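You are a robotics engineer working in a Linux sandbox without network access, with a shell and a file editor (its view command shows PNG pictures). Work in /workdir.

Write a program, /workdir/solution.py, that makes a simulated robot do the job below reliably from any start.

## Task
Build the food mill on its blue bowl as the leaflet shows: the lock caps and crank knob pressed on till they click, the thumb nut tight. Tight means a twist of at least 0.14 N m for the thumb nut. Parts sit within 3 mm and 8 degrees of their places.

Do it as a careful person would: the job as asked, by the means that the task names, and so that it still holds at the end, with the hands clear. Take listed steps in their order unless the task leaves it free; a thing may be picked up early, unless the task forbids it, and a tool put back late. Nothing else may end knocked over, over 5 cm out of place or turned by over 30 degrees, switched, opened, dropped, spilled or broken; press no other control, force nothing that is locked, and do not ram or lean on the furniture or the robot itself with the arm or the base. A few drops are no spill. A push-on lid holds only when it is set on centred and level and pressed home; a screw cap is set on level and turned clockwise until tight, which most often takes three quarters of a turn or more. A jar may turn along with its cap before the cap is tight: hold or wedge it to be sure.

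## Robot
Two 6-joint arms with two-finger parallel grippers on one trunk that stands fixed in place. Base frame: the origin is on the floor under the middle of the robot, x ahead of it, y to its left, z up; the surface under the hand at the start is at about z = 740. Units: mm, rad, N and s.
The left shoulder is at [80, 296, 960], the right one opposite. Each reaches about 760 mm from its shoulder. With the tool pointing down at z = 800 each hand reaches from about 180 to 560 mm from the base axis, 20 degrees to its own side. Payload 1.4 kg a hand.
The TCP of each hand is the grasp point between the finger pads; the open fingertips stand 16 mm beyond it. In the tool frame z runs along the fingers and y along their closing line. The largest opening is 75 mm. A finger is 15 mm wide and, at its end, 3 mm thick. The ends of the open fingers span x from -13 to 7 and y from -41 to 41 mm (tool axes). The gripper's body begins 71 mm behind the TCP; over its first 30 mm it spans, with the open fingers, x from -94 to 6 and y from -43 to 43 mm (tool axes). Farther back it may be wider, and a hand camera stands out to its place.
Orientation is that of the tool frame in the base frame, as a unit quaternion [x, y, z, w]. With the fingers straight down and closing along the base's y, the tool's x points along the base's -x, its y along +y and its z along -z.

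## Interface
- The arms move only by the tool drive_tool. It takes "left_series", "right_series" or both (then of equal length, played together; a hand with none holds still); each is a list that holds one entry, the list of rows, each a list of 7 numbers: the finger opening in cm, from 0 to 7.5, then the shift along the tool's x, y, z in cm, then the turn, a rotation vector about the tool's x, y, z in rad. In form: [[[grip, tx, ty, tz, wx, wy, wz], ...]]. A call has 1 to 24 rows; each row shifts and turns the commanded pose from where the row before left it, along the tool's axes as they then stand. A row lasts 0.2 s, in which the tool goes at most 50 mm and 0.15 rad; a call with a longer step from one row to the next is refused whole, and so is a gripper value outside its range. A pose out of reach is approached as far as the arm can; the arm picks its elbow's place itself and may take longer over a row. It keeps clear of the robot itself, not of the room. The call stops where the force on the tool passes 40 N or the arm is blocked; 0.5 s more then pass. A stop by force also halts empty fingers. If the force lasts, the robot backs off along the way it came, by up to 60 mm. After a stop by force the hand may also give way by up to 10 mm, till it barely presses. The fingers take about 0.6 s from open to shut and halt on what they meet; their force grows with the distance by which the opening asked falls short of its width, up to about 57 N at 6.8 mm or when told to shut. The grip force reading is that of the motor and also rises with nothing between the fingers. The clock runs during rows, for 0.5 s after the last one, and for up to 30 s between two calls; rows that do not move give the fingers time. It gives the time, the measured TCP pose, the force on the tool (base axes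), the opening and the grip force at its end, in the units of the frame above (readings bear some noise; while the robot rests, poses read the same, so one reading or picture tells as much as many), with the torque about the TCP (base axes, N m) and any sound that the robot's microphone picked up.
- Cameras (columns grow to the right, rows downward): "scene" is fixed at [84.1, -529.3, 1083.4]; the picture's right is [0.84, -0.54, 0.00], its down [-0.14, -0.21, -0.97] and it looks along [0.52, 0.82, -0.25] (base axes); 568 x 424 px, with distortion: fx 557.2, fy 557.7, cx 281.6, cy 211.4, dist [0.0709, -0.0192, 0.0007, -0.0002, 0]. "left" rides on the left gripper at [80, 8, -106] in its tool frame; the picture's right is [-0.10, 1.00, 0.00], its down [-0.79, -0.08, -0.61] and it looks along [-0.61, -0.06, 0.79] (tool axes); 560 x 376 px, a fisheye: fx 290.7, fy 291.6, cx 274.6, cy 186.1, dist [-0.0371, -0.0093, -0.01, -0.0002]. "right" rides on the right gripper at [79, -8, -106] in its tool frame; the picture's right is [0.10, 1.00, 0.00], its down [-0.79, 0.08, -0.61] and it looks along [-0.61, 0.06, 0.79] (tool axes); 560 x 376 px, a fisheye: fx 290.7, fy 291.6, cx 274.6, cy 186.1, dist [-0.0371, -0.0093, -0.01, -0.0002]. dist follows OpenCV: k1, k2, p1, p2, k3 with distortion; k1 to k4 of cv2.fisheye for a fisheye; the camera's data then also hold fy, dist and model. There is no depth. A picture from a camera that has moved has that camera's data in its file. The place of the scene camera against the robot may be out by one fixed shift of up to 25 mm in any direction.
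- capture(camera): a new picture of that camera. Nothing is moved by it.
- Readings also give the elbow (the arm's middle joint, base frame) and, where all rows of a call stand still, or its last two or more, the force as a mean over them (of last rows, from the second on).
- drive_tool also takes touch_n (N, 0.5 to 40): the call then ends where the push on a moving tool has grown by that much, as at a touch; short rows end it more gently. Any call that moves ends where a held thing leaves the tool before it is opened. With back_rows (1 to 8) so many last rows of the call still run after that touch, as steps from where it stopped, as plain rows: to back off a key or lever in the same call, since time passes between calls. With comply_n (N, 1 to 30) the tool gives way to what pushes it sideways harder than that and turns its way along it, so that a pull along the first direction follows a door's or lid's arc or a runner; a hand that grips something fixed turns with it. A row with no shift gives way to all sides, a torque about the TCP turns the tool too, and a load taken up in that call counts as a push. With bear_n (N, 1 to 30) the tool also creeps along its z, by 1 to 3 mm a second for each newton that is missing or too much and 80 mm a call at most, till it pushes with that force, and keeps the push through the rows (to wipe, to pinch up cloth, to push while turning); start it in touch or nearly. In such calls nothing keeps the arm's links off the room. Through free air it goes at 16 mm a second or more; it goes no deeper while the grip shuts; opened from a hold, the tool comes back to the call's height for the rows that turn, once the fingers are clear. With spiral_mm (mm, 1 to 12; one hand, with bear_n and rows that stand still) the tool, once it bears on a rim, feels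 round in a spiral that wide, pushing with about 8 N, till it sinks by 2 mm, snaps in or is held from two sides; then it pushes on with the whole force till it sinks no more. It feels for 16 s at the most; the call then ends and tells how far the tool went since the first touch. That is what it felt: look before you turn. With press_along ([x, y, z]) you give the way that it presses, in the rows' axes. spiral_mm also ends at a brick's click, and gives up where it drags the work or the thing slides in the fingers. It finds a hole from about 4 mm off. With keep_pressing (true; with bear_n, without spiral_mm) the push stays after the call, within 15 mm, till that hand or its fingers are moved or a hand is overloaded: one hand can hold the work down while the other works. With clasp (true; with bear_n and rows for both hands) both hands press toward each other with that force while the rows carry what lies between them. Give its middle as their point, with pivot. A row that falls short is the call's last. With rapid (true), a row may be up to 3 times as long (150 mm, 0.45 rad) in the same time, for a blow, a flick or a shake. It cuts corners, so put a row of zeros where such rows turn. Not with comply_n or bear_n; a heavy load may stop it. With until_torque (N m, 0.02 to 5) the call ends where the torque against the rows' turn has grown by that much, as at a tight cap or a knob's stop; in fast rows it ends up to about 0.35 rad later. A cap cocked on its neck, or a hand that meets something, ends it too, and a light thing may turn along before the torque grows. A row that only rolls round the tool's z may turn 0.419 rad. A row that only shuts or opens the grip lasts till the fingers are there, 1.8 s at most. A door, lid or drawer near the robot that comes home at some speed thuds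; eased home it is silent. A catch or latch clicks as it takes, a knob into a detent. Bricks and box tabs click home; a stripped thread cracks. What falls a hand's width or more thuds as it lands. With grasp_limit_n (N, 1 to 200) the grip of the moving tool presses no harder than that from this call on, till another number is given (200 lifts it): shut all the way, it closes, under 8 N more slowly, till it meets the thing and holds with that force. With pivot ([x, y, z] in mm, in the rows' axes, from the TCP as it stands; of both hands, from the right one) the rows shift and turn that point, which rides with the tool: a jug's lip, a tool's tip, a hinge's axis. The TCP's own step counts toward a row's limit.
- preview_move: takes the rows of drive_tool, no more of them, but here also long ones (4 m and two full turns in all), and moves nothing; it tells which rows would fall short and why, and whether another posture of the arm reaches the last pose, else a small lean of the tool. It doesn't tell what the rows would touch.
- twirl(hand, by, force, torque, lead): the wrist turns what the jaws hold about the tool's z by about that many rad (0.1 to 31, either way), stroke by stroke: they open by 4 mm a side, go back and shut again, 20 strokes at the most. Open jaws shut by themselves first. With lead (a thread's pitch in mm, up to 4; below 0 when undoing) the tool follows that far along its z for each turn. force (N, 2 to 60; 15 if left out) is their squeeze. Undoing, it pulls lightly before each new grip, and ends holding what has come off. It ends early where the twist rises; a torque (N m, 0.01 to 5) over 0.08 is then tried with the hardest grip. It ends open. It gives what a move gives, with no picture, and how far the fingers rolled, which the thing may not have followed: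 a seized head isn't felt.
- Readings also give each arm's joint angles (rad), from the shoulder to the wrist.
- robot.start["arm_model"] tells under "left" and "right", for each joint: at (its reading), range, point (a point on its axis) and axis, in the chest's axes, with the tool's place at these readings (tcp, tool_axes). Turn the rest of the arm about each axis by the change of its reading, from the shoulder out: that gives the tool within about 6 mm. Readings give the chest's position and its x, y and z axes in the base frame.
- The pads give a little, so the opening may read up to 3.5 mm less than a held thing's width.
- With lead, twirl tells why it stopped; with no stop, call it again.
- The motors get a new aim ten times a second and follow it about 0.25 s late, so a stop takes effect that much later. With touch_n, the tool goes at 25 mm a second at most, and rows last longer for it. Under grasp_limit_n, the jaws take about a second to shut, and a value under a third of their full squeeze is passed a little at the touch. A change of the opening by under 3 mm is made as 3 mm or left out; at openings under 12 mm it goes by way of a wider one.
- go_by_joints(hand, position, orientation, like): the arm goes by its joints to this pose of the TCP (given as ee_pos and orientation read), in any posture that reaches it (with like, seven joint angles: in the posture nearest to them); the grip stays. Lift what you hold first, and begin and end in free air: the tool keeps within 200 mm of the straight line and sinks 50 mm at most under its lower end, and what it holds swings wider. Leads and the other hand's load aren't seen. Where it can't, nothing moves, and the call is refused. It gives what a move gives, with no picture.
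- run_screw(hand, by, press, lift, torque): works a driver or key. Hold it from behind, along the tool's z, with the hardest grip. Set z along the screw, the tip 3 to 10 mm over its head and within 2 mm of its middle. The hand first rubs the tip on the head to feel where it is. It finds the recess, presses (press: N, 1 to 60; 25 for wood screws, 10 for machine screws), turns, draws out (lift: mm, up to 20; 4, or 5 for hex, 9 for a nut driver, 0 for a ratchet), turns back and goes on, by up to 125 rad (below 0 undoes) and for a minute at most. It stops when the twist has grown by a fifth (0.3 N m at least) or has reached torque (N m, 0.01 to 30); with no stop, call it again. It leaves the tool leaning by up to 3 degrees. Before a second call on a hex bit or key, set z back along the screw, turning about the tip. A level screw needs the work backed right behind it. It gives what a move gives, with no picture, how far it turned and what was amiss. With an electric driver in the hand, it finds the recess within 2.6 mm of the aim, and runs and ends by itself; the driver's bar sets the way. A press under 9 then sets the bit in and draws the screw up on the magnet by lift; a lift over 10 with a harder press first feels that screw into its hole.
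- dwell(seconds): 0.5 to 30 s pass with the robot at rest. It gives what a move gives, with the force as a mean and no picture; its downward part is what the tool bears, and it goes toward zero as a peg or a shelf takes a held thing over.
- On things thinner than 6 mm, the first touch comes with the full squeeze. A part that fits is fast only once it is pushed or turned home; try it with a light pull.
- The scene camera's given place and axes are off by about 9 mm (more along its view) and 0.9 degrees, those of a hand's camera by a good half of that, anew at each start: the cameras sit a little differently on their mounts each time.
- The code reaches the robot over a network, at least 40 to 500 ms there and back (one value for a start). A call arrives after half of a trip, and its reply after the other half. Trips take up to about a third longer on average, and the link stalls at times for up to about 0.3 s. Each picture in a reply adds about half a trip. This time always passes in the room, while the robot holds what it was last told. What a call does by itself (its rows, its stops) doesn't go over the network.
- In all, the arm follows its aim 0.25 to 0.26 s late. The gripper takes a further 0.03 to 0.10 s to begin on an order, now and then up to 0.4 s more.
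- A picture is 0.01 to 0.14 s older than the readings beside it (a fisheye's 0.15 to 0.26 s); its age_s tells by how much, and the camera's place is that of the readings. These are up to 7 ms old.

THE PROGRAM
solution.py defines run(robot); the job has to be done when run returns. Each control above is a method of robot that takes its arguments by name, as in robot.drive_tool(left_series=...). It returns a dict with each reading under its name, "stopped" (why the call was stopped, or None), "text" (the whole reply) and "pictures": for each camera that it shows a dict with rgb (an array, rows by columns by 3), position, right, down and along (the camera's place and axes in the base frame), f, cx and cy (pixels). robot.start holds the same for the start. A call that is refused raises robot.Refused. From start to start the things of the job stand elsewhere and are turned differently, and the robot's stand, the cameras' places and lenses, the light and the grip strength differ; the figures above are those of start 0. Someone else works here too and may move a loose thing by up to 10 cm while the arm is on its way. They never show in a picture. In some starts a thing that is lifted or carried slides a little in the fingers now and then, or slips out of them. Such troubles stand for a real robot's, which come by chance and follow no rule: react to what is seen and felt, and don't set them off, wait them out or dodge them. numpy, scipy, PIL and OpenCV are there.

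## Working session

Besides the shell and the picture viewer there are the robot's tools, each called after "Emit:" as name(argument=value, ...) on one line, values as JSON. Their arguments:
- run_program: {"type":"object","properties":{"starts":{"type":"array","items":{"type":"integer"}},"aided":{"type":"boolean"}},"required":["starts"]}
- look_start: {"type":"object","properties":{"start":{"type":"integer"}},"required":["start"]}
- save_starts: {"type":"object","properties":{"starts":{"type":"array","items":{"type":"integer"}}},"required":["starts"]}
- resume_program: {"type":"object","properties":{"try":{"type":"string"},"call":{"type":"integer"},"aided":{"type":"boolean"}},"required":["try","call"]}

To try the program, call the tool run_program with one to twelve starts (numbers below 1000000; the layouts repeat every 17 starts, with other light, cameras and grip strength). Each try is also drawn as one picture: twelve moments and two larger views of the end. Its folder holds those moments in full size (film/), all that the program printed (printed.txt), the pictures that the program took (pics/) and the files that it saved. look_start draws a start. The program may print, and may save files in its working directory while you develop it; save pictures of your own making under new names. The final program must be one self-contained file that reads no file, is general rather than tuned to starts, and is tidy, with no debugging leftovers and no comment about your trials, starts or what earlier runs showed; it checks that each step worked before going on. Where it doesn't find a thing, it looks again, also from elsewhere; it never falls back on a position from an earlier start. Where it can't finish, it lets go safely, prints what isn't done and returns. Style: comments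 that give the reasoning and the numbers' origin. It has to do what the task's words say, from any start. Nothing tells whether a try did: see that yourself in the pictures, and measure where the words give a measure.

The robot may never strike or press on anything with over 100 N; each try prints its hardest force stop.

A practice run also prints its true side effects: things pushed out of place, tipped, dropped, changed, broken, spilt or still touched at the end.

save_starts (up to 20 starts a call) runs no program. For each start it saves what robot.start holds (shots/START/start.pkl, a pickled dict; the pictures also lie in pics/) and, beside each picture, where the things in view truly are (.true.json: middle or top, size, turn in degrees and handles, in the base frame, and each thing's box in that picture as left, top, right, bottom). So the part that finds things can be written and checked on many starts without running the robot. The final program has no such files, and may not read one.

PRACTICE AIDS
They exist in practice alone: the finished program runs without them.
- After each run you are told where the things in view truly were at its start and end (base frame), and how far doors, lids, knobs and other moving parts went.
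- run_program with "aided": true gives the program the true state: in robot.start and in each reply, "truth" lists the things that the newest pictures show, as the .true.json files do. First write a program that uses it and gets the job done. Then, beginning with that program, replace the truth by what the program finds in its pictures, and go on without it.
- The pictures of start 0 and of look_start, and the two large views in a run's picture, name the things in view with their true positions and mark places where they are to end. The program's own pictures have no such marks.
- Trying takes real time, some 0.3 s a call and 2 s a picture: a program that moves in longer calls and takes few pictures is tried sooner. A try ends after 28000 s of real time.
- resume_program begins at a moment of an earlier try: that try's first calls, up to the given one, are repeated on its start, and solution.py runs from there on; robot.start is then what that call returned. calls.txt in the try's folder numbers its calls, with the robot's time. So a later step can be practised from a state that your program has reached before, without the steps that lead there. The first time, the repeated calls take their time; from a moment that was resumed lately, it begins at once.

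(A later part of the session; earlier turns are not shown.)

```bash
cd /workdir; cat src/i_find.py; cat dev/debug.py dev/debug2.py dev/full.py dev/x18.py
```

```text
# ----------------------------------------------------------------------------------------------
# Finding things. Colour, mapped onto the table, suggests where a part may be; its edges decide.
# ----------------------------------------------------------------------------------------------

# Each part's colour against the table's, so that neither light nor camera matters: bounds on the
# logarithms of brightness, of red over green, and of yellow over blue.
GREY = ((-0.8, 2), (-0.2, 0.02), (-0.35, -0.055))
GOLD = ((-1.5, 2), (-0.05, 0.34), (0.3, 1.5))
ANY = (-9, 9)
TINTS = {'bowl': (ANY, (-0.8, -0.2), (-1.2, -0.35)), 'bridge': (ANY, (0.42, 1.4), (0, 0.8)),
         'hopper': GREY, 'disc': GREY, 'crank': GREY, 'rotor': GREY, 'nut': GOLD, 'collar': GOLD,
         'knob': ((-2, -0.15), (0.07, 0.38), (0.04, 0.4)), 'cap': ((-3, -0.8), (-0.3, 0.08), (-0.35, 0.1)),
         'spring': ((-1.3, -0.25), (-0.3, 0.04), (-0.35, -0.035)),
         'table': ((-0.65, 0.4), (-0.055, 0.055), (-0.06, 0.1)), 'shade': ((-3, -0.15), ANY, ANY)}
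SOFTNESS = np.array([0.06, 0.012, 0.015], np.float32)
# The wall's place isn't known at first, so the overview keeps the left arm inside its shoulder.
OVERVIEW = [(340, 280), (560, 280), (560, 110), (340, 110), (340, -170), (580, -150), (560, 30), (340, 30)]
MAP_STEP = 2.5
MAP_X, MAP_Y = np.arange(190, 800, MAP_STEP), np.arange(-380, 640, MAP_STEP)


def map_points(z, every=1):
    x, y = np.meshgrid(MAP_X[::every], MAP_Y[::every], indexing='ij')
    return np.stack([x, y, np.full(x.shape, TABLE + z)], -1).astype(np.float32)


def draw(mask, shape, to_pixels):
    for solid in shape.solids:
        cv2.fillConvexPoly(mask, cv2.convexHull(np.round(to_pixels(solid.hull_points())).astype(np.int32)), 1)
    return mask


def grown(mask, by):
    return cv2.dilate(mask, cv2.getStructuringElement(cv2.MORPH_ELLIPSE, (2 * by + 1, 2 * by + 1)))


def tint_of(light):
    red, green, blue = np.moveaxis(np.log(light + 0.003) / 2, -1, 0)
    return np.stack([(red + green + blue) / 3, red - green, (red + green) / 2 - blue], -1)


class Clutter:
    """Whatever else stands on the table, as a grid of distances."""

    def __init__(self, occupied, step):
        self.step, self.gaps = step, ndimage.distance_transform_edt(~occupied) * step - step / 2
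        self.corner = np.array([MAP_X[0], MAP_Y[0], TABLE + step / 2])
        self.middle, self.radius = self.corner, FREE

    def clearance(self, X, enough):
        return min(enough, ndimage.map_coordinates(self.gaps, ((X - self.corner) / self.step).T, order=1, cval=enough).min())


class Finder:
    def __init__(self, cell):
        self.cell, self.belief = cell, cell.belief
        self.table_tints = {}

    # ---- maps of the table

    def open_pixels(self, view):
        """1 where a pixel shows neither a gripper nor a part that is accounted for."""
        mask = np.zeros(view.rgb.shape[:2], np.uint8)
        for shape, pose in self.cell.screens(view):
            if apply(pose, shape.points)[:, 2].min() > 0:
                draw(mask, shape, lambda X: view.pixel(apply(pose, X)))
        return 1 - grown(mask, 4).astype(np.float32)

    def maps(self, views, names, grids):
        """For each grid of points: how much they look like each of the names, as a mean over the
        views in which near ones count more; and how well the points were seen (0 to 1)."""
        totals = [0] * len(grids)
        for view in views:
            layers = np.dstack([self.likeness(view, name) for name in names] + [np.ones_like(view.light[..., 0])])
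            layers *= self.open_pixels(view)[..., None]
            for i, X in enumerate(grids):
                x = apply(inv(view.hand.camera.pose_at(view.states)), X)
                uv = view.pixel(x)
                totals[i] += view.sample(layers, uv) * (view.inside(uv) * np.minimum(300 / norm(x), 1) ** 4)[..., None]
        return [(t[..., :-1] / np.maximum(t[..., -1:], 1e-6), np.minimum(t[..., -1] / 0.15, 1)) for t in totals]

    def table_tint(self, views):
        """The usual colour in a stretch that is table wherever the robot stands."""
        X = map_points(0, 4)
        X = X[(np.abs(X[..., 0] - 480) < 140) & (np.abs(X[..., 1] - 100) < 280)]
        samples = []
        for view in views:
            uv = view.pixel(apply(inv(view.hand.camera.pose_at(view.states)), X))
            u, v = uv[view.inside(uv)].astype(int).T
            samples.append(tint_of(view.light[v, u])[self.open_pixels(view)[v, u] > 0])
        return np.median(np.vstack(samples), 0)

    def tints(self, view):
        """The picture's colours against those of the bare table around each pixel."""
        if view.tints is None:
            tints = tint_of(view.light) - self.table_tints[view.hand]
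            bare = self.open_pixels(view) * np.exp(-0.5 * ((tints / (0.7, 0.03, 0.035)) ** 2).sum(2))
            layers = np.dstack([tints * bare[..., None], bare]).astype(np.float32)
            local = cv2.GaussianBlur(layers, (0, 0), 14) + 0.03 * layers.mean((0, 1)) + (0, 0, 0, 1e-6)
            view.tints = (tints - local[..., :3] / local[..., 3:]).astype(np.float32)
        return view.tints

    def likeness(self, view, name):
        low, high = np.array(TINTS[name], np.float32).T
        within = np.minimum(self.tints(view) - low, high - self.tints(view)) / SOFTNESS
        return (0.5 + 0.5 * np.tanh(within.min(2) / 2))

    def measure_table(self, views):
        """Finds the table's near edge, where its colour ends, and its left edge: a dark gap
        right in front of the wall."""
        (likeness, seen), = self.maps(views, ('table', 'shade'), [map_points(0)])
        middle = np.abs(MAP_Y - 100) < 200
        bare = (likeness[..., 0] * seen)[:, middle].sum(1) / (seen[:, middle].sum(1) + 1)
        self.cell.front = MAP_X[(bare < 0.5) & (MAP_X < 400)].max(initial=MAP_X[0]) + MAP_STEP
        rows = (MAP_X > self.cell.front + 10) & (MAP_X < 620)
        shade = (likeness[..., 1] * seen)[rows].sum(0) / (seen[rows].sum(0) + 10)
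        line = np.convolve(shade, [1 / 4] * 4 + [-1 / 4] * 4, 'same') * (MAP_Y > NEAREST_WALL) * (MAP_Y < 625)
        if line.max() > 0.25:
            self.cell.wall = MAP_Y[line.argmax()]

    def map_clutter(self, views):
        """Marks as taken the space that no view sees through to the table, up to 60 mm high."""
        grids = [map_points(z, 2) for z in np.arange(2.5, 60, 5)]
        maps = self.maps(views, ['table'], grids)
        taken = np.stack([(likeness[..., 0] < 0.12) & (seen > 0.9) for likeness, seen in maps], -1)
        taken = np.logical_and.accumulate(taken, -1) & self.cell.on_table(grids[0], 10)[..., None]
        taken = ndimage.binary_opening(taken, np.ones((3, 3, 1)))
        for part in self.cell.parts:
            if part.known:      # its shadow is no obstacle
                taken[norm(grids[0] - part.middle * (1, 1, 0) - TABLE * UP) < min(part.shape.spread + 14, 75)] = False
        self.cell.clutter = [(Clutter(np.pad(taken, ((0, 0), (0, 0), (0, 6))), 2 * MAP_STEP), np.eye(4))]

    # ---- parts

    def suggestions(self, name, rest, views, around, reach):
        """Poses at which the part's footprint has its colour, with bare table around it."""
        shape = SHAPES[name]
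        points = apply(rest, shape.points)
        widest = points[norm(points[:, :2]) > 0.9 * norm(points[:, :2]).max(), 2].max()
        X = map_points(widest)
        (likeness, seen), = self.maps(views, (name, 'table'), [X])
        layers = np.dstack([likeness * seen[..., None], seen]).astype(np.float32)
        half = int(norm(points[:, :2]).max() / MAP_STEP) + 6
        oblong = lies(rest) or name in ('bridge', 'crank')
        yaws = np.arange(0, math.pi, min(20 * DEG, 8 / shape.radius)) if oblong else [0.0]
        scores, ranks = [], []
        for yaw in yaws:
            T = frame(rot_z(yaw)) @ rest
            inside = draw(np.zeros((2 * half + 1,) * 2, np.uint8), shape, lambda P: apply(T, P)[:, 1::-1] / MAP_STEP + half)
            ring = grown(inside, 5) - grown(inside, 2)
            a, b = (cv2.filter2D(layers, -1, (k / k.sum()).astype(np.float32)) for k in (inside, ring))
            scores.append(a[..., 0] / np.maximum(a[..., 2], 0.6) * (b[..., 1] + 0.05) / (b[..., 2] + 0.1))
            # The edge of something larger, such as the leaflet, has the colour around it too.
            ranks.append(scores[-1] * (scores[-1] > 0.2) * (1 - b[..., 0] / (b[..., 2] + 0.1)) ** 2)
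        rank = np.max(ranks, 0) * (norm(X[..., :2] - around) < reach) * self.cell.on_table(X, -8)
        found, least = [], max(0.08, 0.4 * rank.max())
        while len(found) < 5 and rank.max() > least:
            i = np.unravel_index(rank.argmax(), rank.shape)
            k = np.argmax([r[i] for r in ranks])
            found.append((scores[k][i], frame(rot_z(yaws[k]), (*X[i][:2], TABLE)) @ rest))
            rank[norm(X - X[i]) < shape.spread + 12] = 0
        return found

    def lay(self, part, pose, mm, degrees):
        """Takes the part to rest on the table about there."""
        self.belief.put(part, None, pose, np.full(6, 1e-3))
        self.belief.loosen(part, spreads((mm, mm, 0.15), (0.1, 0.1, degrees)), shift(*apply(pose, part.shape.middle)))

    def plain_views(self, part, views):
        """The views that show most of the part, best first."""
        fits = [(self.cell.overlay(view, part), view) for view in views]
        return [view for fit, view in sorted(fits, key=lambda f: -f[0].seen ** 2 / f[0].scale)
                if fit.seen > 0.55 and fit.scale < 1.7]

    def best_turn(self, part, views, turns, pivot=(0, 0, 0)):
        """Which of the turns about its z fits the part best, and the score of each."""
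        scores = np.zeros(len(turns))
        for view in views:
            pose, screens = self.belief.between(view.hand.camera, part, view.states)[0], self.cell.screens(view, [part])
            for i, turn in enumerate(turns):
                fit = Fit(view, part.shape, pose @ turning(pivot, turn), screens)
                if len(fit.X) > 10:
                    uv, normals, _ = fit.project()
                    scores[i] += view.edge_score(uv, normals)
        return turns[scores.argmax()], scores

    def find_turn(self, part, seat, views):
        """Finds how a part that sits on the mill is turned; gives whether the views show it."""
        def place(turn):
            self.belief.put(part, part.parent, part.parent.pose @ seat @ frame(rot_z(turn)), spreads(0.5, (1, 1, 3)))

        place(0)
        place(self.best_turn(part, views, np.arange(0, PERIOD[part.name], 4 * DEG))[0])
        return max(self.cell.measure(view, [part])[part].match for view in views) > 0.6

    def judge(self, part, pose, views):
        """Takes the part to be at the pose, and gives how well its edges then agree with the views."""
        before = self.belief.snapshot()
        self.lay(part, pose, 3 + 0.06 * part.shape.radius, 8)
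        views = self.plain_views(part, views)[:3]
        if part.name in ('hopper', 'rotor') and views:
            # Their colour shows only the middle; the ears and blades then tell the turn.
            for view in views:
                self.cell.measure(view, [part])
            pose = part.pose @ frame(rot_z(self.best_turn(part, views, np.arange(0, math.pi, 6 * DEG))[0]))
            self.belief.restore(before)
            self.lay(part, pose, 3, 8)
        matches = [self.cell.measure(view, [part])[part].match for view in views]
        return (sum(matches) + 0.25) / (len(matches) + 0.5)

    def find(self, part, views, around=(0, 0), reach=FREE, rests=None):
        """Looks for the part in the views; gives whether it was found."""
        part.known = False
        # Edges and colour must agree; more so for a cap, which has the spring's outline.
        before, best = self.belief.snapshot(), (1.25 if part.name == 'cap' else 1.0, None)
        for rest in rests or [lying(part.name) if part.name == 'knob' else standing(part.name)]:
            for colour, pose in self.suggestions(part.name, rest, views, around, reach):
                middle = apply(pose, part.shape.middle)
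                for turn in (0, math.pi) if part.name == 'crank' else (0,):
                    match = self.judge(part, turning(middle, turn) @ pose, views)
                    if match > 0.66 and match + colour > best[0]:
                        best = match + colour, self.belief.snapshot()
                    self.belief.restore(before)
        if best[1]:
            self.belief.restore(best[1])
        return part.known

    def find_all(self, views):
        """Looks for each missing part, the plainest first: they calibrate the views for the rest."""
        for _ in range(2):
            for name in ('bowl', 'bridge', 'disc', 'hopper', 'rotor', 'nut', 'collar', 'knob', 'crank', 'cap', 'spring'):
                if name == 'hopper':
                    self.measure_table(views)
                for part in self.cell.parts:
                    if part.name == name and not part.known:
                        self.find(part, views)

    # ---- going to look

    def sweep(self, points, distance=310):
        """Pictures of the table about the points, each taken by the nearer arm."""
        cell, views = self.cell, []
        for x, y in points:
            hand = cell.hand_for((x, y), 70)
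            try:
                # Two openings in turn show where the camera sits on the gripper.
                cell.go_see(hand, np.array([x, y, TABLE]), distance, (10 if x > 450 else -5) * DEG, 40 if hand.grip > 60 else 75)
            except Setback:
                continue
            views.append(hand.photograph())
            cell.measure_fingers(views[-1])
        return views

    def outskirts(self):
        y = max(self.cell.wall - 100, 300)
        return [(350, y), (500, y), (640, 330), (660, 100), (680, -120), (420, -260)]

    def survey(self):
        """Finds the table's edges, the parts, and what else stands about."""
        views = self.sweep(OVERVIEW)
        for hand in self.cell.hands:
            self.table_tints[hand] = self.table_tint([view for view in views if view.hand is hand])
        self.find_all(views)
        for points in (self.outskirts()[:2], self.outskirts()[2:]):
            if not all(part.known for part in self.cell.parts):
                views += self.sweep(points)
                self.find_all(views)
        self.cell.calibrate(views)
        self.map_clutter(views)
        # Nothing is carried about while a part may stand unseen in the way.
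        for part in self.cell.parts:
            if not part.known:
                self.search(part)

    def search(self, part, rests=None):
        """Looks for a part that isn't where it was: nearby first, then all over the table."""
        x, y = part.middle[:2]
        nearby = [(x, y), (x + 60, y + 50), (x - 50, y - 50)] if part.known else []
        views = self.sweep(nearby, 270)
        if views and self.find(part, views, (x, y), 170, rests):
< truncated lines 281-312 >
...bs(unit(eye - end * UP)[2]) > 0.42:
                core, face = (view.sample(view.light, view.pixel(apply(T, np.vstack(
                    [sample_circle(0, 0, end, r, 1)[0] for r in radii])))[None]).mean() for radii in ((1, 2.2), (6.3, 7.3)))
                # A bore gives under 0.15 of the face's light, a closed end over 0.55.
                if (core < 0.35 * face) != (end == 0):
                    self.lay(part, turning(part.middle, math.pi) @ part.pose, 1.5, 3)
                    self.cell.measure(view, [part])
                return
        raise Setback(f'the ends of the {part.name} can\'t be told apart')


import pickle, time
np.set_printoptions(precision=2, suppress=True, linewidth=200)
TRUE={'mill bowl':'bowl','mill hopper':'hopper','sieve disc':'disc','mill rotor':'rotor','rotor spring':'spring','spring collar':'collar','mill bridge':'bridge','lock cap':'cap','mill crank':'crank','thumb nut':'nut','crank knob':'knob'}
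def true_pose(t):
    T=frame(rot_z(t['yaw']*DEG),[t['centre'][0],t['centre'][1],TABLE]); n=TRUE[t['name']]
    if n=='crank': T=T@shift(-22)
    if n=='knob': T=T@frame(rot_z(math.pi))@frame(rot_y(math.pi/2),[-15.75,0,11])
    return T
class Recorder:
    def __init__(s,robot): s.robot=robot; s.start=robot.start; s.log=[]; s.previews=[]; s.Refused=robot.Refused; s.truth={}; s.count=0; s.note(robot.start)
    def note(s,r):
        s.newest=r.get('truth',getattr(s,'newest',[]))
        for t in r.get('truth',[]): s.truth[(t['name'],tuple(t['centre']))]=t
    def __getattr__(s,name):
        def f(**kw):
            r=getattr(s.robot,name)(**kw); s.count+=1
            if name=='preview_move':
                s.previews.append(r['text'])
                return r
            s.log.append((name,kw,r)); s.note(r); return r
        return f
    def save(s): pickle.dump(dict(start=s.start,log=s.log,previews=s.previews),open('log.pkl','wb'))
def overlay(view,fits,k=2):
    im=cv2.resize(np.uint8(255*(view.rgb[:,:,::-1]/255)**0.75),None,fx=k,fy=k,interpolation=cv2.INTER_CUBIC)
    for th,f in fits.items():
        if len(f.X)==0: continue
        uv=view.pixel(apply(f.pose,f.X)); col=(0,255,0) if getattr(f,'good',True) else (0,0,255)
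        for p in uv: cv2.circle(im,tuple(np.int32(((p+.5)*k-.5)*8)),6,col,-1,cv2.LINE_AA,3)
        cv2.putText(im,'%.2f'%f.match,tuple(np.int32(uv.min(0)*k)),0,.4,(255,0,0))
    return im
def sheet(ims,n,fn='v/a.png'):
    ims=list(ims)
    while len(ims)%n: ims.append(ims[0]*0)
    cv2.imwrite(fn,np.vstack([np.hstack(ims[i:i+n]) for i in range(0,len(ims),n)]))
def init_truth(cell,truths,noise=0):
    free=list(cell.parts)
    for t in truths:
        if t['name'] not in TRUE: continue
        p=next((p for p in free if p.name==TRUE[t['name']]),None)
        if p is None: continue
        free.remove(p); T=true_pose(t)
        cell.belief.put(p,None,T,np.full(6,1e-3)); cell.belief.loosen(p,spreads((2,2,.15),(.1,.1,2)),shift(*T[:3,3]))
def replay(run):
    """cell with a fake robot, and the run's views"""
    L=pickle.load(open(f'/workdir/runs/{run}/log.pkl','rb'))
    class R: start=L['start']
    cell=Cell(R); V=[]; T={}
    for t in L['start'].get('truth',[]): T[(t['name'],tuple(t['centre']))]=t
    for i,(n,k,r) in enumerate(L['log']):
        for t in r.get('truth',[]): T[(t['name'],tuple(t['centre']))]=t
        if n=='capture':
            R.capture=lambda **kw:r; v=getattr(cell,k['camera']).photograph(); v.truth=r.get('truth'); v.index=i; V.append(v)
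        else:
            for h in cell.hands: h.take_in(r)
    return cell,V,list(T.values())
import os,sys,types
def film(cell):
    """keeps an overlay of every look"""
    if hasattr(Cell,'_m'): return
    Cell._m=Cell.measure; os.makedirs('ov',exist_ok=True)
    def measure(self,view,things):
        fits=Cell._m(self,view,things); n=len(self.robot.log)
        cv2.imwrite('ov/%04d_%s.jpg'%(n,view.hand.side),overlay(view,fits),[1,92]); return fits
    Cell.measure=measure
def tell(cell,*names):
    for p in cell.parts:
        if p.name in names:
            c=apply(p.pose,p.shape.middle); ts=[t for t in cell.robot.newest if TRUE.get(t['name'])==p.name]
            t=min(ts,key=lambda t:norm(t['centre']-c)) if ts else None
            print('   [%d]'%len(cell.robot.log),p.name,'est',c,'yaw %.1f tilt %.1f foot %.1f'%(yaw_of(p.pose)/DEG,tilt_of(p.pose)/DEG,p.pose[2,3]),'| true',t and (t['centre'],t['yaw'],t['tilt'],t['foot_top_z']))
def dump_cell(cell):
    ix=lambda n: None if n is None else cell.belief.nodes.index(n)
    d=dict(P=cell.belief.P,start=cell.robot.start0,n=cell.robot.base+cell.robot.count,nodes=[],clutter=[(c.spread,c.height,T) for c,T in cell.clutter],wall=cell.wall)
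    for n in cell.belief.nodes:
        if isinstance(n,Hand): d['nodes'].append(dict(errors=n.errors,slack_at=n.slack_at,aim=n.aim,grip=n.grip,load=ix(n.load),state=(n.state.read,n.state.q,n.state.opening)))
        else: d['nodes'].append(dict(local=n.local,parent=ix(n.parent),known=n.known))
    return d
def checkpoint(cell,name):
    d=dump_cell(cell); pickle.dump(d,open('ck_%s.pkl'%name,'wb')); print('CHECKPOINT',name,'call',d['n'])
def begin(robot,ck=None):
    rec=Recorder(robot); rec.start0=robot.start; rec.base=0
    if ck:
        d=pickle.load(open(ck,'rb')); rec.start=rec.start0=d['start']; rec.base=d['n']
    cell=Cell(rec); film(cell)
    if ck:
        cell.belief.P=d['P']; N=cell.belief.nodes; cell.wall=d['wall']; cell.clutter=[(Shape(rod(r,0,h)),T) for r,h,T in d['clutter']]
        for n,e in zip(N,d['nodes']):
            for k,v in e.items():
                if k in('load','parent'): v=None if v is None else N[v]
                if k=='state': v=Reading(*v)
                setattr(n,k,v)
    return cell
def aided_survey(cell):
    Porter(cell).park(cell.right)
    for hand,sg in zip(cell.hands,(1,-1)):
        for x,y,g in ((380,330,75),(560,330,35),(520,100,75),(360,100,35)) if sg>0 else ((380,-150,75),(580,-120,35),(520,60,75),(380,60,35)):
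            cell.go_see(hand,np.array([x,y,TABLE]),300,(12 if x>450 else -5)*DEG,g)
            cell.views=getattr(cell,'views',[])+[hand.photograph()]
        Porter(cell).park(hand)
    init_truth(cell,list(cell.robot.truth.values()))
    for v in cell.views:
        cell.measure_fingers(v); eye=v.hand.camera.pose_at(v.states)
        th=[p for p in cell.parts if p.known and angle_between(p.pose[:3,3]-eye[:3,3],eye[:3,2])<50*DEG and norm(p.pose[:3,3]-eye[:3,3])<420]
        th.sort(key=lambda p:-p.shape.radius/norm(p.pose[:3,3]-eye[:3,3])); cell.measure(v,th)
    for t in cell.robot.truth.values():
        if t['name'] not in TRUE and 'leaflet' not in t['name']: cell.clutter.append((Shape(rod(max(t['size'][:2])/2,0,t['size'][2])),shift(*t['centre'][:2],TABLE)))
    cell.wall=max(p.pose[1,3]+p.shape.spread for p in cell.parts)+45

def extra(r):
    import re
    return [l for l in r['text'].split('\n') if not re.match(r'(left_|right_|chest|clock|left joints|right joints|stops so far)',l)] or ''
def lower(P,hand,goal,heights,wait=2,**kw):
    part=hand.load
    for h in heights:
        T=P.tool_for(hand,raised(goal(),h))
        r=hand.drive(hand.keeping_lag(hand.straight(T,4)),wait,**kw)
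        print('  lower',h,'at',apply(inv(goal()),part.pose[:3,3]),'F',hand.force,'lag',hand.chain.pose(hand.aim)[:3,3]-hand.state.read[:3,3],extra(r))
    return apply(inv(goal()),part.pose[:3,3])[2]
def spiral(hand,goal,force=8,mm=4):
    r=hand.drive([],2,bear_n=force,spiral_mm=mm,press_along=(hand.pose[:3,:3].T@-UP).tolist())
    print('  spiral at',apply(inv(goal()),hand.load.pose[:3,3]),'F',hand.force,r['clock'],extra(r))
    return apply(inv(goal()),hand.load.pose[:3,3])[2]
def watch(cell,point,things,dist=200,pitch=62):
    cell.go_see(cell.right,point,dist,pitch*DEG,75); cell.look(cell.right,things)
import functools, inspect
class Stop(Exception): pass
def nm(x):
    if isinstance(x,Thing): return x.name
    if isinstance(x,Hand): return x.side[0]
    if isinstance(x,(float,np.floating)): return '%.2f'%x
    if isinstance(x,(int,str,bool,np.bool_)) or x is None: return str(x)
    if isinstance(x,(list,tuple)) and len(x)<10: return '['+','.join(nm(y) for y in x)+']'
    return '.'
def say(*a): print('[%d]'%len(REC.log),*a,file=LOG); LOG.flush()
def hook(cls,name,after=None,before=None):
    f=getattr(cls,name)
    @functools.wraps(f)
    def g(self,*a,**k):
        if before: before(self,*a,**k)
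        r=f(self,*a,**k)
        if after: after(self,r,*a,**k)
        return r
    setattr(cls,name,g)
def truth_of(name,near=None):
    ts=[t for t in REC.newest if TRUE.get(t['name'])==name]
    return None if not ts else ts[0] if near is None else min(ts,key=lambda t:norm(t['centre']-near))
def tr(p):
    t=truth_of(p.name,p.middle)
    return '%s est %s y%.0f t%.1f z%.1f'%(p.name,p.middle.round(1),yaw_of(p.pose)/DEG,tilt_of(p.pose)/DEG,p.pose[2,3])+(' true %s y%.0f t%d z%.0f'%(np.int32(t['centre']),t['yaw'],t['tilt'],t['foot_top_z'][0]) if t else '')
def dump(b):
    c=b.cell; N=c.belief.nodes; ix=lambda n:None if n is None else N.index(n)
    d=dict(P=c.belief.P,start=REC.start0,n=REC.base+REC.count,nodes=[],clutter=[vars(x) for x,_ in c.clutter],cell={k:v for k,v in vars(c).items() if isinstance(v,(int,float,np.floating))},
           tints={h.side:t for h,t in b.finder.table_tints.items()},done=[ix(p) for p in b.done],clicked={ix(p):s for p,s in b.clicked.items()})
    for n in N:
        e={k:v for k,v in vars(n).items() if k not in('belief','chain','cell','cache','camera','shape')}
        for k in('load','parent'):
            if k in e: e[k]=ix(e[k])
        if 'state' in e: e['state']=(n.state.read,n.state.q,n.state.opening)
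        d['nodes'].append(e)
    return d
def mark(b,name):
    d=dump(b); pickle.dump(d,open('ck_%s.pkl'%name,'wb')); say('CHECKPOINT',name,'call',d['n'],'cpu %.0f'%time.process_time(),'clock',[r.get('clock') for n,k,r in REC.log if 'clock' in r][-1:])
def restore(b,d):
    c=b.cell; N=c.belief.nodes; c.belief.P=d['P']; vars(c).update(d['cell']); c.clutter=[]
    for v in d['clutter']:
        x=Clutter.__new__(Clutter); vars(x).update(v); c.clutter.append((x,np.eye(4)))
    b.finder.table_tints={getattr(c,s):t for s,t in d['tints'].items()}; b.done=[N[i] for i in d['done']]; b.done+=[p for p in c.parts[:1] if p not in b.done]; b.clicked={N[i]:s for i,s in d.get('clicked',{}).items()}
    for n,e in zip(N,d['nodes']):
        for k,v in e.items():
            if k in('load','parent'): v=None if v is None else N[v]
            if k=='state': v=Reading(*v)
            setattr(n,k,v)
def instrument():
    os.makedirs('ov',exist_ok=True)
    def looked(s,v,hand,things=()):
        cv2.imwrite('ov/%04d_%s.jpg'%(len(REC.log),hand.side),overlay(v,v.fits),[1,90])
        say('  look',hand.side[0],' '.join('%s:%.2f%s'%(p.name[:3],f.match,'' if f.good else '!') for p,f in v.fits.items()))
    hook(Cell,'look',looked)
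    def called(s,r,control,**k):
        if control=='preview_move': return
        e=[l for l in (extra(r) or []) if l and not l.startswith(('picture','left:','right:','left camera','right camera'))] if control!='capture' else []
        if e: say('  !!',str(e)[:400])
    hook(Cell,'call',called)
    hook(Finder,'survey',lambda s,r:say('survey front %.0f wall %.0f missing'%(s.cell.front,s.cell.wall),[p.name for p in s.cell.parts if not p.known]))
    hook(Finder,'search',None,lambda s,p,*a,**k:say('SEARCH',p.name))
    hook(Finder,'find',lambda s,r,p,*a,**k:s.cell.clutter and say(' find',r,tr(p)))
    hook(Porter,'pick',lambda s,r,h,p,hold,*a:say(' picked',h.side,'open',h.state.opening,'slid',(twist_of(hold.tool@p.local)/spreads(1,1)).round(1)),
         lambda s,h,p,hold,*a:say(' pick',h.side,'pitch %.0f'%(math.acos(-hold.at(p.pose)[2,2])/DEG),tr(p)))
    hook(Porter,'hover',lambda s,r,h,pose,w:say('  hover miss',(h.load.pose[:3,3]-pose[:3,3]).round(1),'F',h.force))
    hook(Cell,'admit_surprise',lambda s,r,h,t,mm:say('  SURPRISE',h.side[0],t.name))
    hook(Builder,'look_twice',lambda s,r,p,c:say('  seen at',(p.pose[:3,3]-c.pose[:3,3]).round(1) if p.name not in('cap','knob') else (inv(c.pose)@p.pose)[:3,3].round(1),'tilt %.1f'%(tilt_of(p.pose)/DEG),'play %.2f'%(s.hand.errors[24]/DEG)))
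    hook(Porter,'lower',lambda s,r,h,pose:say(' lower',h.load.name,'-> %.1f'%r,'at',(h.load.pose[:3,3]-pose[:3,3]).round(1),'F',h.force))
    hook(Builder,'press',lambda s,r,*a:say(' pressed',[x[2].get('left_mean force') for x in REC.log[-4:]]))
    hook(Builder,'check_seat',lambda s,r,p,c,seat:say(' left',tr(p),'|',tr(s.cell.part('hopper'))))
    hook(Porter,'feel',lambda s,r,h,pose:say(' feel',h.load.name,'-> %.1f'%r,'at',(h.load.pose[:3,3]-pose[:3,3]).round(1),'F',h.force))
    hook(Screwing,'find_crank',lambda s,r:say(' crank found',tr(s.crank),'nut proud %.1f'%s.proud()))
    hook(Screwing,'set_stop',lambda s,r:say(' stop set',s.cell.right.pose[:3,3]-s.crank.pose[:3,3],s.cell.right.pose[:3,2]),lambda s:mark(s.builder,'stop'))
    hook(Screwing,'widest',lambda s,r,side:say('  widest %.0f'%(r/DEG)))
    Setback.__init__=lambda s,t:(Exception.__init__(s,t),say('SETBACK',t) if not 'turn is out' in t else 0)[0]
    hook(Builder,'withdraw',None,lambda s,h:say('WITHDRAW',h.side,nm(h.load)))
    hook(Builder,'mount',None,lambda s,p:(say('==',p.name),mark(s,'%d_%d'%(s.cell.parts.index(p),len(REC.log)))))
    hook(Screwing,'run',None,lambda s:mark(s.builder,'screw'))
    hook(Screwing,'stroke',lambda s,r,to,push,*a:say('  stroke',push,np.array(r),'F',REC.log[-2][2]['left_wrist_force'],'R',s.cell.right.force))
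    def nutinfo(s,r):
        y=lambda n:(truth_of(n) or {}).get('yaw',np.nan)
        say('  nut over rotor %.1f'%s.nut.local[2,3],'true z',(truth_of('nut') or {}).get('foot_top_z'),'nut %.0f rot %.0f crank %.0f (%.0f) bowl %.0f'%(y('nut'),y('rotor'),y('crank'),wrap(y('crank')-y('rotor'),60),y('bowl')),tr(s.cell.part('hopper')))
    hook(Screwing,'measure',nutinfo)
def start(robot,ck=None):
    global REC,LOG
    REC=Recorder(robot); REC.start0=robot.start; REC.base=0; LOG=open('trace.txt','w')
    if ck:
        d=pickle.load(open(ck,'rb')); REC.start=REC.start0=d['start']; REC.base=d['n']
    instrument(); b=Builder(REC)
    if ck: restore(b,d)
    return b
def finish():
    for n,k,r in REC.log:
        if n!='capture': r.pop('pictures',None)
    REC.save()
def run(robot):
    b=start(robot)
    try: b.build()
    except Exception as e:
        import traceback; traceback.print_exc(file=LOG); print('FAILED',repr(e))
    finally: mark(b,'end'); finish()
def run(robot):
    import glob
    for s in (39,41,45):
        ck=glob.glob('/workdir/runs/028_start%d/ck_10_*.pkl'%s)[0]
        if norm(np.array(pickle.load(open(ck,'rb'))['nodes'][0]['state'][0][:3,3])-robot.start['left_ee_pos'])<1: break
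    b=start(robot,ck)
    try:
        for p in b.cell.parts[10:]:
            if b.persist(b.mount,p): b.done.append(p)
        b.clear_hands()
    except Exception as e:
        import traceback; traceback.print_exc()
    finally: mark(b,'end'); finish()
```

```bash
cd /workdir; ls start0 start0/pics; ls runs | tail -30; cat start0/*.txt 2>/dev/null | head -60; cat show.sh; ls shots | head -30; cat shots/0/pics/*scene*.true.json 2>/dev/null | head -c 3000
```

```text
start0:
pics

start0/pics:
000_left.json
000_left.png
000_right.json
000_right.png
000_scene.json
000_scene.png
024_start26
024_start27
024_start28
024_start29
024_start30
024_start31
024_start32
024_start33
025_start38
026_start38
027_start0
027_start38
028_start34
028_start35
028_start36
028_start37
028_start38
028_start39
028_start40
028_start41
028_start42
028_start43
028_start44
028_start45
029_start41
030_start41
031_start41
032_start41
033_start45
034_start45
#!/bin/bash
# condensed trace
grep -vE "  look|hover miss|seen at|CHECKPOINT" /workdir/runs/$1/trace.txt | sed -E 's/hopper est.*true/hop/; s/true z//' | cut -c1-${2:-170}
0
1
10
11
12
13
14
15
16
2
3
4
5
6
7
8
9
{"time_s": 0.0, "things": [{"name": "mill bowl", "centre": [525.0, 252.0, 771.0], "size": [126.0, 126.0, 62.0], "yaw": -91.0, "tilt": 0, "foot_top_z": [740.0, 802.0], "box": [209, 233, 287, 291]}, {"name": "mill hopper", "centre": [553.0, 457.0, 786.0], "size": [170.0, 128.0, 93.0], "yaw": -79.0, "tilt": 0, "foot_top_z": [740.0, 833.0], "box": [177, 199, 242, 252]}, {"name": "sieve disc", "centre": [614.0, -77.0, 754.0], "size": [76.0, 76.0, 29.0], "yaw": -123.0, "tilt": 0, "foot_top_z": [740.0, 769.0], "box": [408, 327, 472, 365]}, {"name": "mill rotor", "centre": [570.0, 109.0, 790.0], "size": [71.0, 70.0, 99.0], "yaw": -51.0, "tilt":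 0, "foot_top_z": [740.0, 839.0], "box": [298, 241, 346, 312]}, {"name": "rotor spring", "centre": [348.0, 419.0, 750.0], "size": [16.0, 15.0, 20.0], "yaw": 7.0, "tilt": 0, "foot_top_z": [740.0, 760.0], "box": [106, 257, 117, 271]}, {"name": "spring collar", "centre": [342.0, 238.0, 745.0], "size": [22.0, 22.0, 10.0], "yaw": -31.0, "tilt": 0, "foot_top_z": [740.0, 750.0], "box": [136, 298, 151, 311]}, {"name": "mill bridge", "centre": [449.0, -15.0, 745.0], "size": [168.0, 22.0, 10.0], "yaw": 49.0, "tilt": 0, "foot_top_z": [740.0, 750.0], "box": [284, 324, 318, 405]}, {"name": "mill crank", "centre": [382.0, 536.0, 753.0], "size": [67.0, 23.0, 26.0], "yaw": 162.0, "tilt": 0, "foot_top_z": [740.0, 766.0], "box": [93, 236, 131, 251]}, {"name": "lock cap", "centre": [413.0, 94.0, 748.0], "size": [17.0, 17.0, 17.0], "yaw": 126.0, "tilt": 0, "foot_top_z": [740.0, 757.0], "box": [227, 321, 241, 338]}, {"name": "lock cap", "centre": [384.0, 294.0, 748.0], "size": [17.0, 17.0, 17.0], "yaw": 119.0, "tilt": 0, "foot_top_z": [740.0, 757.0], "box": [151, 277, 164, 291]}, {"name": "thumb nut", "centre": [409.0, 190.0, 751.0], "size": [27.0, 27.0, 22.0], "yaw": 179.0, "tilt": 0, "foot_top_z": [740.0, 762.0], "box": [190, 292, 209, 311]}, {"name": "crank knob", "centre": [300.0, 105.0, 751.0], "size": [22.0, 22.0, 32.0], "yaw": -149.0, "tilt": 88, "foot_top_z": [739.0, 762.0], "box": [131, 332, 162, 360]}, {"name": "red tin lid", "centre": [324.0, -165.0, 746.0], "size": [47.0, 47.0, 13.0], "yaw": -91.0, "tilt": 0, "foot_top_z": [740.0, 753.0]}, {"name": "annatto tin", "centre": [409.0, -166.0, 764.0], "size": [43.0, 43.0, 48.0], "yaw": -91.0, "tilt": 0, "foot_top_z": [740.0, 788.0], "box": [336, 388, 385, 425]}, {"name": "orange tin lid", "centre": [322.0, -245.0, 746.0], "size": [47.0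, 47.0, 13.0], "yaw": -91.0, "tilt": 0, "foot_top_z": [740.0, 753.0]}, {"name": "thyme tin", "centre": [407.0, -246.0, 764.0], "size": [43.0, 43.0, 48.0], "yaw": -91.0, "tilt": 0, "foot_top_z": [740.0, 788.0]}]}
```

View /workdir/start0/pics/000_scene.png

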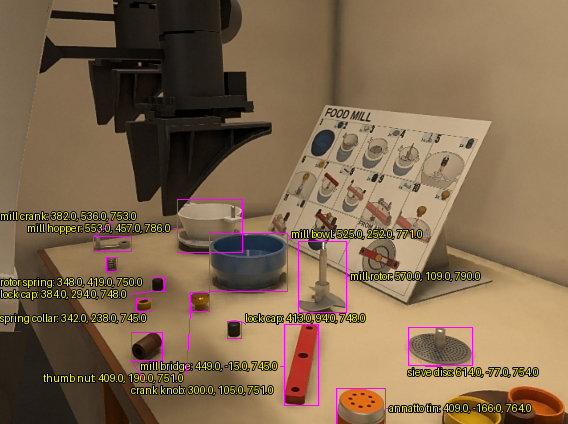

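```bash
cd /workdir; ls runs/028_start41 runs/034_start45 | grep -v ck_ | head -40; cat runs/028_start41/printed.txt | head; ./show.sh 034_start45 200 | head -90
```

```text
runs/028_start41:
calls.txt
film
film.png
log.pkl
looks.pkl
ov
pics
printed.txt
solution.py
trace.txt

runs/034_start45:
calls.txt
film
film.png
log.pkl
ov
pics
printed.txt
solution.py
trace.txt
disc: the disc can't be made out in the fingers
disc: the disc can't be made out in the fingers
disc: the disc can't be made out in the fingers
cap: the left arm was stopped: out of reach
cap: the left arm was stopped: out of reach
cap: the left arm was stopped: out of reach
knob: the knob catches 20 mm over its seat
knob: the knob catches 20 mm over its seat
[0] == nut
[3]  pick left pitch 22 nut est [397.7 114.2 749.9] y-3 t0.2 z739.1 true [397 115 751] y94 t0 z740
[16]  picked left open 25.7 slid [ 0.2 -0.4 -0.  -0.7 -1.  -0. ]
[35]  lower nut -> 0.6 at [-0.3  1.2 -1.1] F [ 1.07 -0.44  5.93]
[36]   widest -70
[36]   widest 70
[41]   stroke 6 [0.08 0.08 0.05] F [-2.8, 1.5, 7.3] R [ 1.4  -0.15 -0.04]
[46]   nut over rotor 94.7  [885.0, 907.0] nut 56 rot -47 crank -48 (-1) bowl -89 hop [538 149 830] y-33 t0 z784
[59]   stroke 6 [0.06 0.06 0.06 0.08 0.08 0.08] F [-4.2, 1.1, 4.1] R [ 0.73  0.36 -0.16]
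[76]   stroke 6 [0.05 0.05 0.1  0.08 0.09 0.08] F [1.4, 0.3, 13.4] R [-0.06  0.4  -0.12]
[82]   nut over rotor 94.0  [884.0, 906.0] nut 139 rot -50 crank -50 (0) bowl -89 hop [539 149 830] y-33 t0 z784
[95]   stroke 6 [0.04 0.08 0.07 0.06 0.06 0.05] F [-2.9, 0.7, 5.0] R [0.16 0.32 0.09]
[105]   stroke 6 [0.07] F [-4.0, 2.2, 4.3] R [-0.13  0.02  0.09]
[111]   nut over rotor 92.9  [883.0, 906.0] nut -140 rot -53 crank -53 (0) bowl -89 hop [539 149 830] y-33 t0 z784
[119]   stroke 6 [0.08] F [-3.0, -1.1, 7.7] R [ 0.17  0.36 -0.04]
[128]   stroke 6 [0.08] F [-3.9, 0.7, 1.2] R [0.54 0.55 0.18]
[133]   nut over rotor 92.2  [882.0, 905.0] nut -58 rot -64 crank -63 (1) bowl -89 hop [539 149 830] y-33 t0 z784
[141]   stroke 6 [0.09] F [-2.5, -0.5, 10.6] R [-0.02 -0.29 -0.02]
[150]   stroke 6 [0.09] F [-3.9, -0.2, 5.3] R [0.25 0.01 0.21]
[156]   nut over rotor 91.4  [882.0, 904.0] nut 24 rot -65 crank -64 (1) bowl -89 hop [539 149 830] y-33 t0 z784
[161]   stroke 6 [0.08] F [-3.3, -0.5, 6.7] R [ 0.07 -0.23 -0.09]
[172]   stroke 6 [0.1] F [-2.6, 0.2, 7.1] R [-0.17 -0.25 -0.16]
[178]   nut over rotor 90.7  [881.0, 903.0] nut 105 rot -65 crank -65 (0) bowl -89 hop [539 150 830] y-33 t0 z784
[186]   stroke 6 [0.06] F [-2.9, 0.7, 7.8] R [-0.06  0.05 -0.17]
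[197]   stroke 6 [0.08] F [-3.7, 1.0, 5.8] R [ 0.27 -0.09  0.13]
[199]   widest -70
[205]  crank found crank est [549.3 127.8 880.9] y-68 t4.2 z869.5 true [549 128 879] y-68 t6 z863 nut proud 1.1
[211]  stop set [-26.84 -45.18  22.24] [ 0.52  0.83 -0.2 ]
[211]   widest -70
[211]   widest 20
[213]   nut over rotor 89.9  [880.0, 903.0] nut -172 rot -66 crank -68 (-2) bowl -89 hop [539 150 830] y-33 t0 z784
[235]   stroke 20 [0.06 0.08 0.07 0.05 0.09 0.06 0.07 0.1  0.05 0.05 0.08 0.06 0.11 0.05 0.12] F [-1.3, 1.0, 18.2] R [-0.33 -0.37 -0.01]
[239]   nut over rotor 89.4  [880.0, 902.0] nut 100 rot -67 crank -71 (-4) bowl -89 hop [539 150 830] y-33 t0 z784
[259]   stroke 20 [0.04 0.06 0.07 0.13 0.05 0.08 0.03 0.05 0.05 0.05 0.04 0.05 0.08 0.06 0.06] F [-2.2, 0.7, 20.3] R [-0.18 -0.15 -0.31]
[263]   nut over rotor 89.2  [880.0, 902.0] nut 12 rot -68 crank -74 (-6) bowl -89 hop [539 150 830] y-33 t0 z784
[285]   stroke 20 [0.07 0.05 0.08 0.06 0.06 0.06 0.08 0.05 0.05 0.08 0.07 0.08 0.06 0.09 0.07] F [-1.7, -0.1, 20.6] R [0.   0.04 0.19]
[290]   SURPRISE l bridge
[290]   nut over rotor 89.2  [879.0, 902.0] nut -77 rot -69 crank -76 (-7) bowl -89 hop [539 150 830] y-34 t0 z784
[312]   stroke 20 [0.07 0.05 0.05 0.05 0.07 0.05 0.09 0.05 0.08 0.06 0.12 0.08 0.09 0.04 0.04] F [-1.8, -0.1, 22.3] R [-0.33  0.18 -0.26]
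[317]   SURPRISE l bridge
[317]   nut over rotor 89.1  [879.0, 902.0] nut -166 rot -70 crank -80 (-10) bowl -89 hop [539 150 830] y-34 t0 z784
[337]   stroke 20 [0.02 0.08 0.08 0.06 0.06 0.11 0.06 0.06 0.01 0.06 0.05 0.13 0.19 0.2  0.18] F [0.8, -1.0, 22.3] R [ 0.   -0.17 -0.13]
[342]   SURPRISE l bridge
[342]   nut over rotor 88.9  [879.0, 901.0] nut 104 rot -83 crank -94 (-11) bowl -90 hop [539 150 830] y-34 t0 z784
[362]   stroke 20 [0.18 0.21 0.2  0.2  0.21 0.18 0.22 0.23 0.22 0.27 0.29 0.3  0.24 0.19 0.22] F [-1.3, 0.1, 21.4] R [-0.64 -0.14  0.12]
[367]   SURPRISE l bridge
[367]   nut over rotor 89.1  [879.0, 901.0] nut 16 rot -162 crank -111 (-9) bowl -90 hop [539 150 830] y-34 t0 z784
[387]   stroke 20 [0.2  0.22 0.22 0.21 0.24 0.19 0.26 0.25 0.19 0.21 0.22 0.19 0.23 0.18 0.2 ] F [-0.9, -0.2, 20.9] R [-0.32  0.06  0.06]
[391]   SURPRISE l bridge
[391]   nut over rotor 89.1  [879.0, 901.0] nut -71 rot 111 crank -111 (18) bowl -91 hop [539 150 830] y-35 t0 z784
[411]   stroke 20 [0.27 0.28 0.28 0.23 0.16 0.24 0.21 0.18 0.23 0.24 0.21 0.25 0.26 0.25 0.2 ] F [-0.7, 0.6, 21.9] R [-0.45 -0.15  0.09]
[415]   nut over rotor 88.5  [879.0, 901.0] nut -160 rot 23 crank -112 (-15) bowl -91 hop [539 150 830] y-36 t0 z784
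[436]   stroke 20 [0.19 0.18 0.21 0.25 0.22 0.24 0.24 0.26 0.26 0.2  0.19 0.21 0.23 0.21 0.22] F [-0.8, -0.8, 21.5] R [-0.41  0.19 -0.2 ]
[441]   SURPRISE l bridge
[441]   nut over rotor 89.3  [879.0, 901.0] nut 113 rot -64 crank -112 (12) bowl -92 hop [540 150 830] y-36 t0 z784
[462]   stroke 20 [0.24 0.25 0.24 0.25 0.2  0.2  0.23 0.2  0.17 0.2  0.22 0.2  0.25 0.3  0.18] F [-0.4, -0.2, 20.6] R [-0.56  0.42 -0.42]
[466]   SURPRISE l bridge
[466]   nut over rotor 89.3  [879.0, 901.0] nut 25 rot -152 crank -112 (-20) bowl -92 hop [540 149 830] y-37 t0 z784
[487]   stroke 20 [0.2  0.19 0.14 0.18 0.21 0.25 0.21 0.25 0.29 0.2  0.2  0.18 0.2  0.2  0.19] F [-0.9, -1.3, 20.2] R [-0.35  0.16  0.18]
[492]   SURPRISE l bridge
[492]   nut over rotor 89.5  [879.0, 901.0] nut -62 rot 121 crank -114 (5) bowl -93 hop [540 149 830] y-37 t0 z784
[514]   stroke 20 [0.21 0.22 0.23 0.25 0.27 0.24 0.19 0.23 0.21 0.18 0.2  0.24 0.2  0.22 0.23] F [-1.2, -0.5, 19.8] R [-1.22 -0.04  0.49]
[518]   nut over rotor 89.0  [879.0, 901.0] nut -144 rot 39 crank -114 (27) bowl -93 hop [540 149 830] y-38 t0 z784
[538]   stroke 20 [0.25 0.22 0.15 0.2  0.17 0.23 0.21 0.23 0.24 0.22 0.27 0.25 0.21 0.17 0.2 ] F [-1.2, -0.8, 19.4] R [-0.32  0.14  0.62]
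[543]   nut over rotor 88.5  [879.0, 901.0] nut 129 rot -48 crank -113 (-5) bowl -94 hop [540 149 830] y-38 t0 z784
[563]   stroke 20 [0.17 0.22 0.22 0.17 0.29 0.26 0.27 0.19 0.21 0.21 0.2  0.22 0.19 0.21 0.21] F [-0.5, -0.3, 20.6] R [-0.86  0.38  0.7 ]
[567]   SURPRISE l bridge
[567]   nut over rotor 89.3  [879.0, 901.0] nut 42 rot -135 crank -114 (21) bowl -94 hop [540 149 830] y-39 t0 z784
[587]   stroke 20 [0.24 0.26 0.23 0.17 0.2  0.23 0.17 0.19 0.21 0.2  0.25 0.25 0.22 0.21 0.22] F [-1.3, -0.2, 20.0] R [-0.2   0.45  0.21]
[592]   SURPRISE l bridge
[592]   nut over rotor 89.7  [879.0, 901.0] nut -48 rot 135 crank -113 (-8) bowl -95 hop [540 150 830] y-39 t0 z784
[613]   stroke 20 [0.18 0.2  0.21 0.22 0.21 0.21 0.24 0.22 0.22 0.21 0.2  0.18 0.19 0.22 0.22] F [-0.1, -0.4, 18.8] R [-0.56  0.01 -0.12]
[617]   SURPRISE l bridge
[617]   nut over rotor 89.6  [879.0, 901.0] nut -137 rot 47 crank -113 (20) bowl -95 hop [540 150 830] y-40 t0 z784
[639]   stroke 20 [0.25 0.23 0.23 0.18 0.16 0.21 0.21 0.17 0.23 0.2  0.22 0.24 0.28 0.26 0.2 ] F [-0.9, -0.8, 19.7] R [-0.47  0.37  0.22]
[643]   nut over rotor 88.8  [879.0, 901.0] nut 135 rot -42 crank -113 (-11) bowl -96 hop [540 150 830] y-40 t0 z784
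[665]   stroke 20 [0.21 0.18 0.23 0.22 0.2  0.22 0.26 0.22 0.2  0.21 0.21 0.23 0.2  0.23 0.2 ] F [-0.7, -0.8, 20.0] R [-0.17 -0.05  0.26]
[669]   nut over rotor 88.7  [879.0, 901.0] nut 48 rot -129 crank -113 (16) bowl -96 hop [540 150 830] y-41 t0 z784
[689]   stroke 20 [0.2  0.27 0.29 0.26 0.19 0.19 0.23 0.2  0.24 0.22 0.21 0.26 0.28 0.27 0.23] F [-0.7, 0.8, 20.9] R [-0.18 -0.12 -0.35]
[694]   nut over rotor 88.6  [879.0, 901.0] nut -40 rot 144 crank -113 (-17) bowl -97 hop [540 149 830] y-41 t0 z784
[715]   stroke 20 [0.15 0.21 0.2  0.21 0.21 0.18 0.18 0.21 0.25 0.29 0.21 0.19 0.21 0.18 0.22] F [0.5, -1.2, 21.0] R [-0.36  0.27  0.33]
[720]   nut over rotor 88.5  [879.0, 901.0] nut -121 rot 63 crank -112 (5) bowl -97 hop [540 150 830] y-42 t0 z784
[741]   stroke 20 [0.23 0.16 0.25 0.26 0.24 0.22 0.19 0.18 0.22 0.23 0.16 0.21 0.24 0.28 0.25] F [0.0, 0.5, 20.7] R [-0.87  0.13  0.55]
[745]   nut over rotor 88.6  [879.0, 901.0] nut 151 rot -26 crank -112 (-26) bowl -98 hop [540 150 830] y-43 t0 z784
[765]   stroke 20 [0.17 0.19 0.16 0.17 0.21 0.25 0.22 0.22 0.25 0.29 0.25 0.23 0.2  0.21 0.2 ] F [-1.3, 0.5, 20.2] R [-0.16  0.05 -0.11]
[770]   nut over rotor 88.7  [879.0, 901.0] nut 62 rot -115 crank -113 (2) bowl -98 hop [540 150 830] y-43 t0 z784
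[790]   stroke 20 [0.22 0.21 0.19 0.32 0.31 0.27 0.24 0.19 0.19 0.21 0.24 0.19 0.19 0.25 0.28] F [1.2, -0.6, 21.9] R [-0.66  0.28  0.53]
[794]   nut over rotor 88.8  [879.0, 901.0] nut -26 rot 159 crank -114 (27) bowl -99 hop [541 150 830] y-44 t0 z784
[815]   stroke 20 [0.27 0.23 0.23 0.21 0.22 0.23 0.24 0.23 0.22 0.27 0.24 0.27 0.22 0.2  0.21] F [-0.6, 0.0, 20.5] R [-0.49  0.05  0.19]
[820]   nut over rotor 88.8  [879.0, 901.0] nut -114 rot 71 crank -113 (-4) bowl -99 hop [541 149 830] y-44 t0 z784
```

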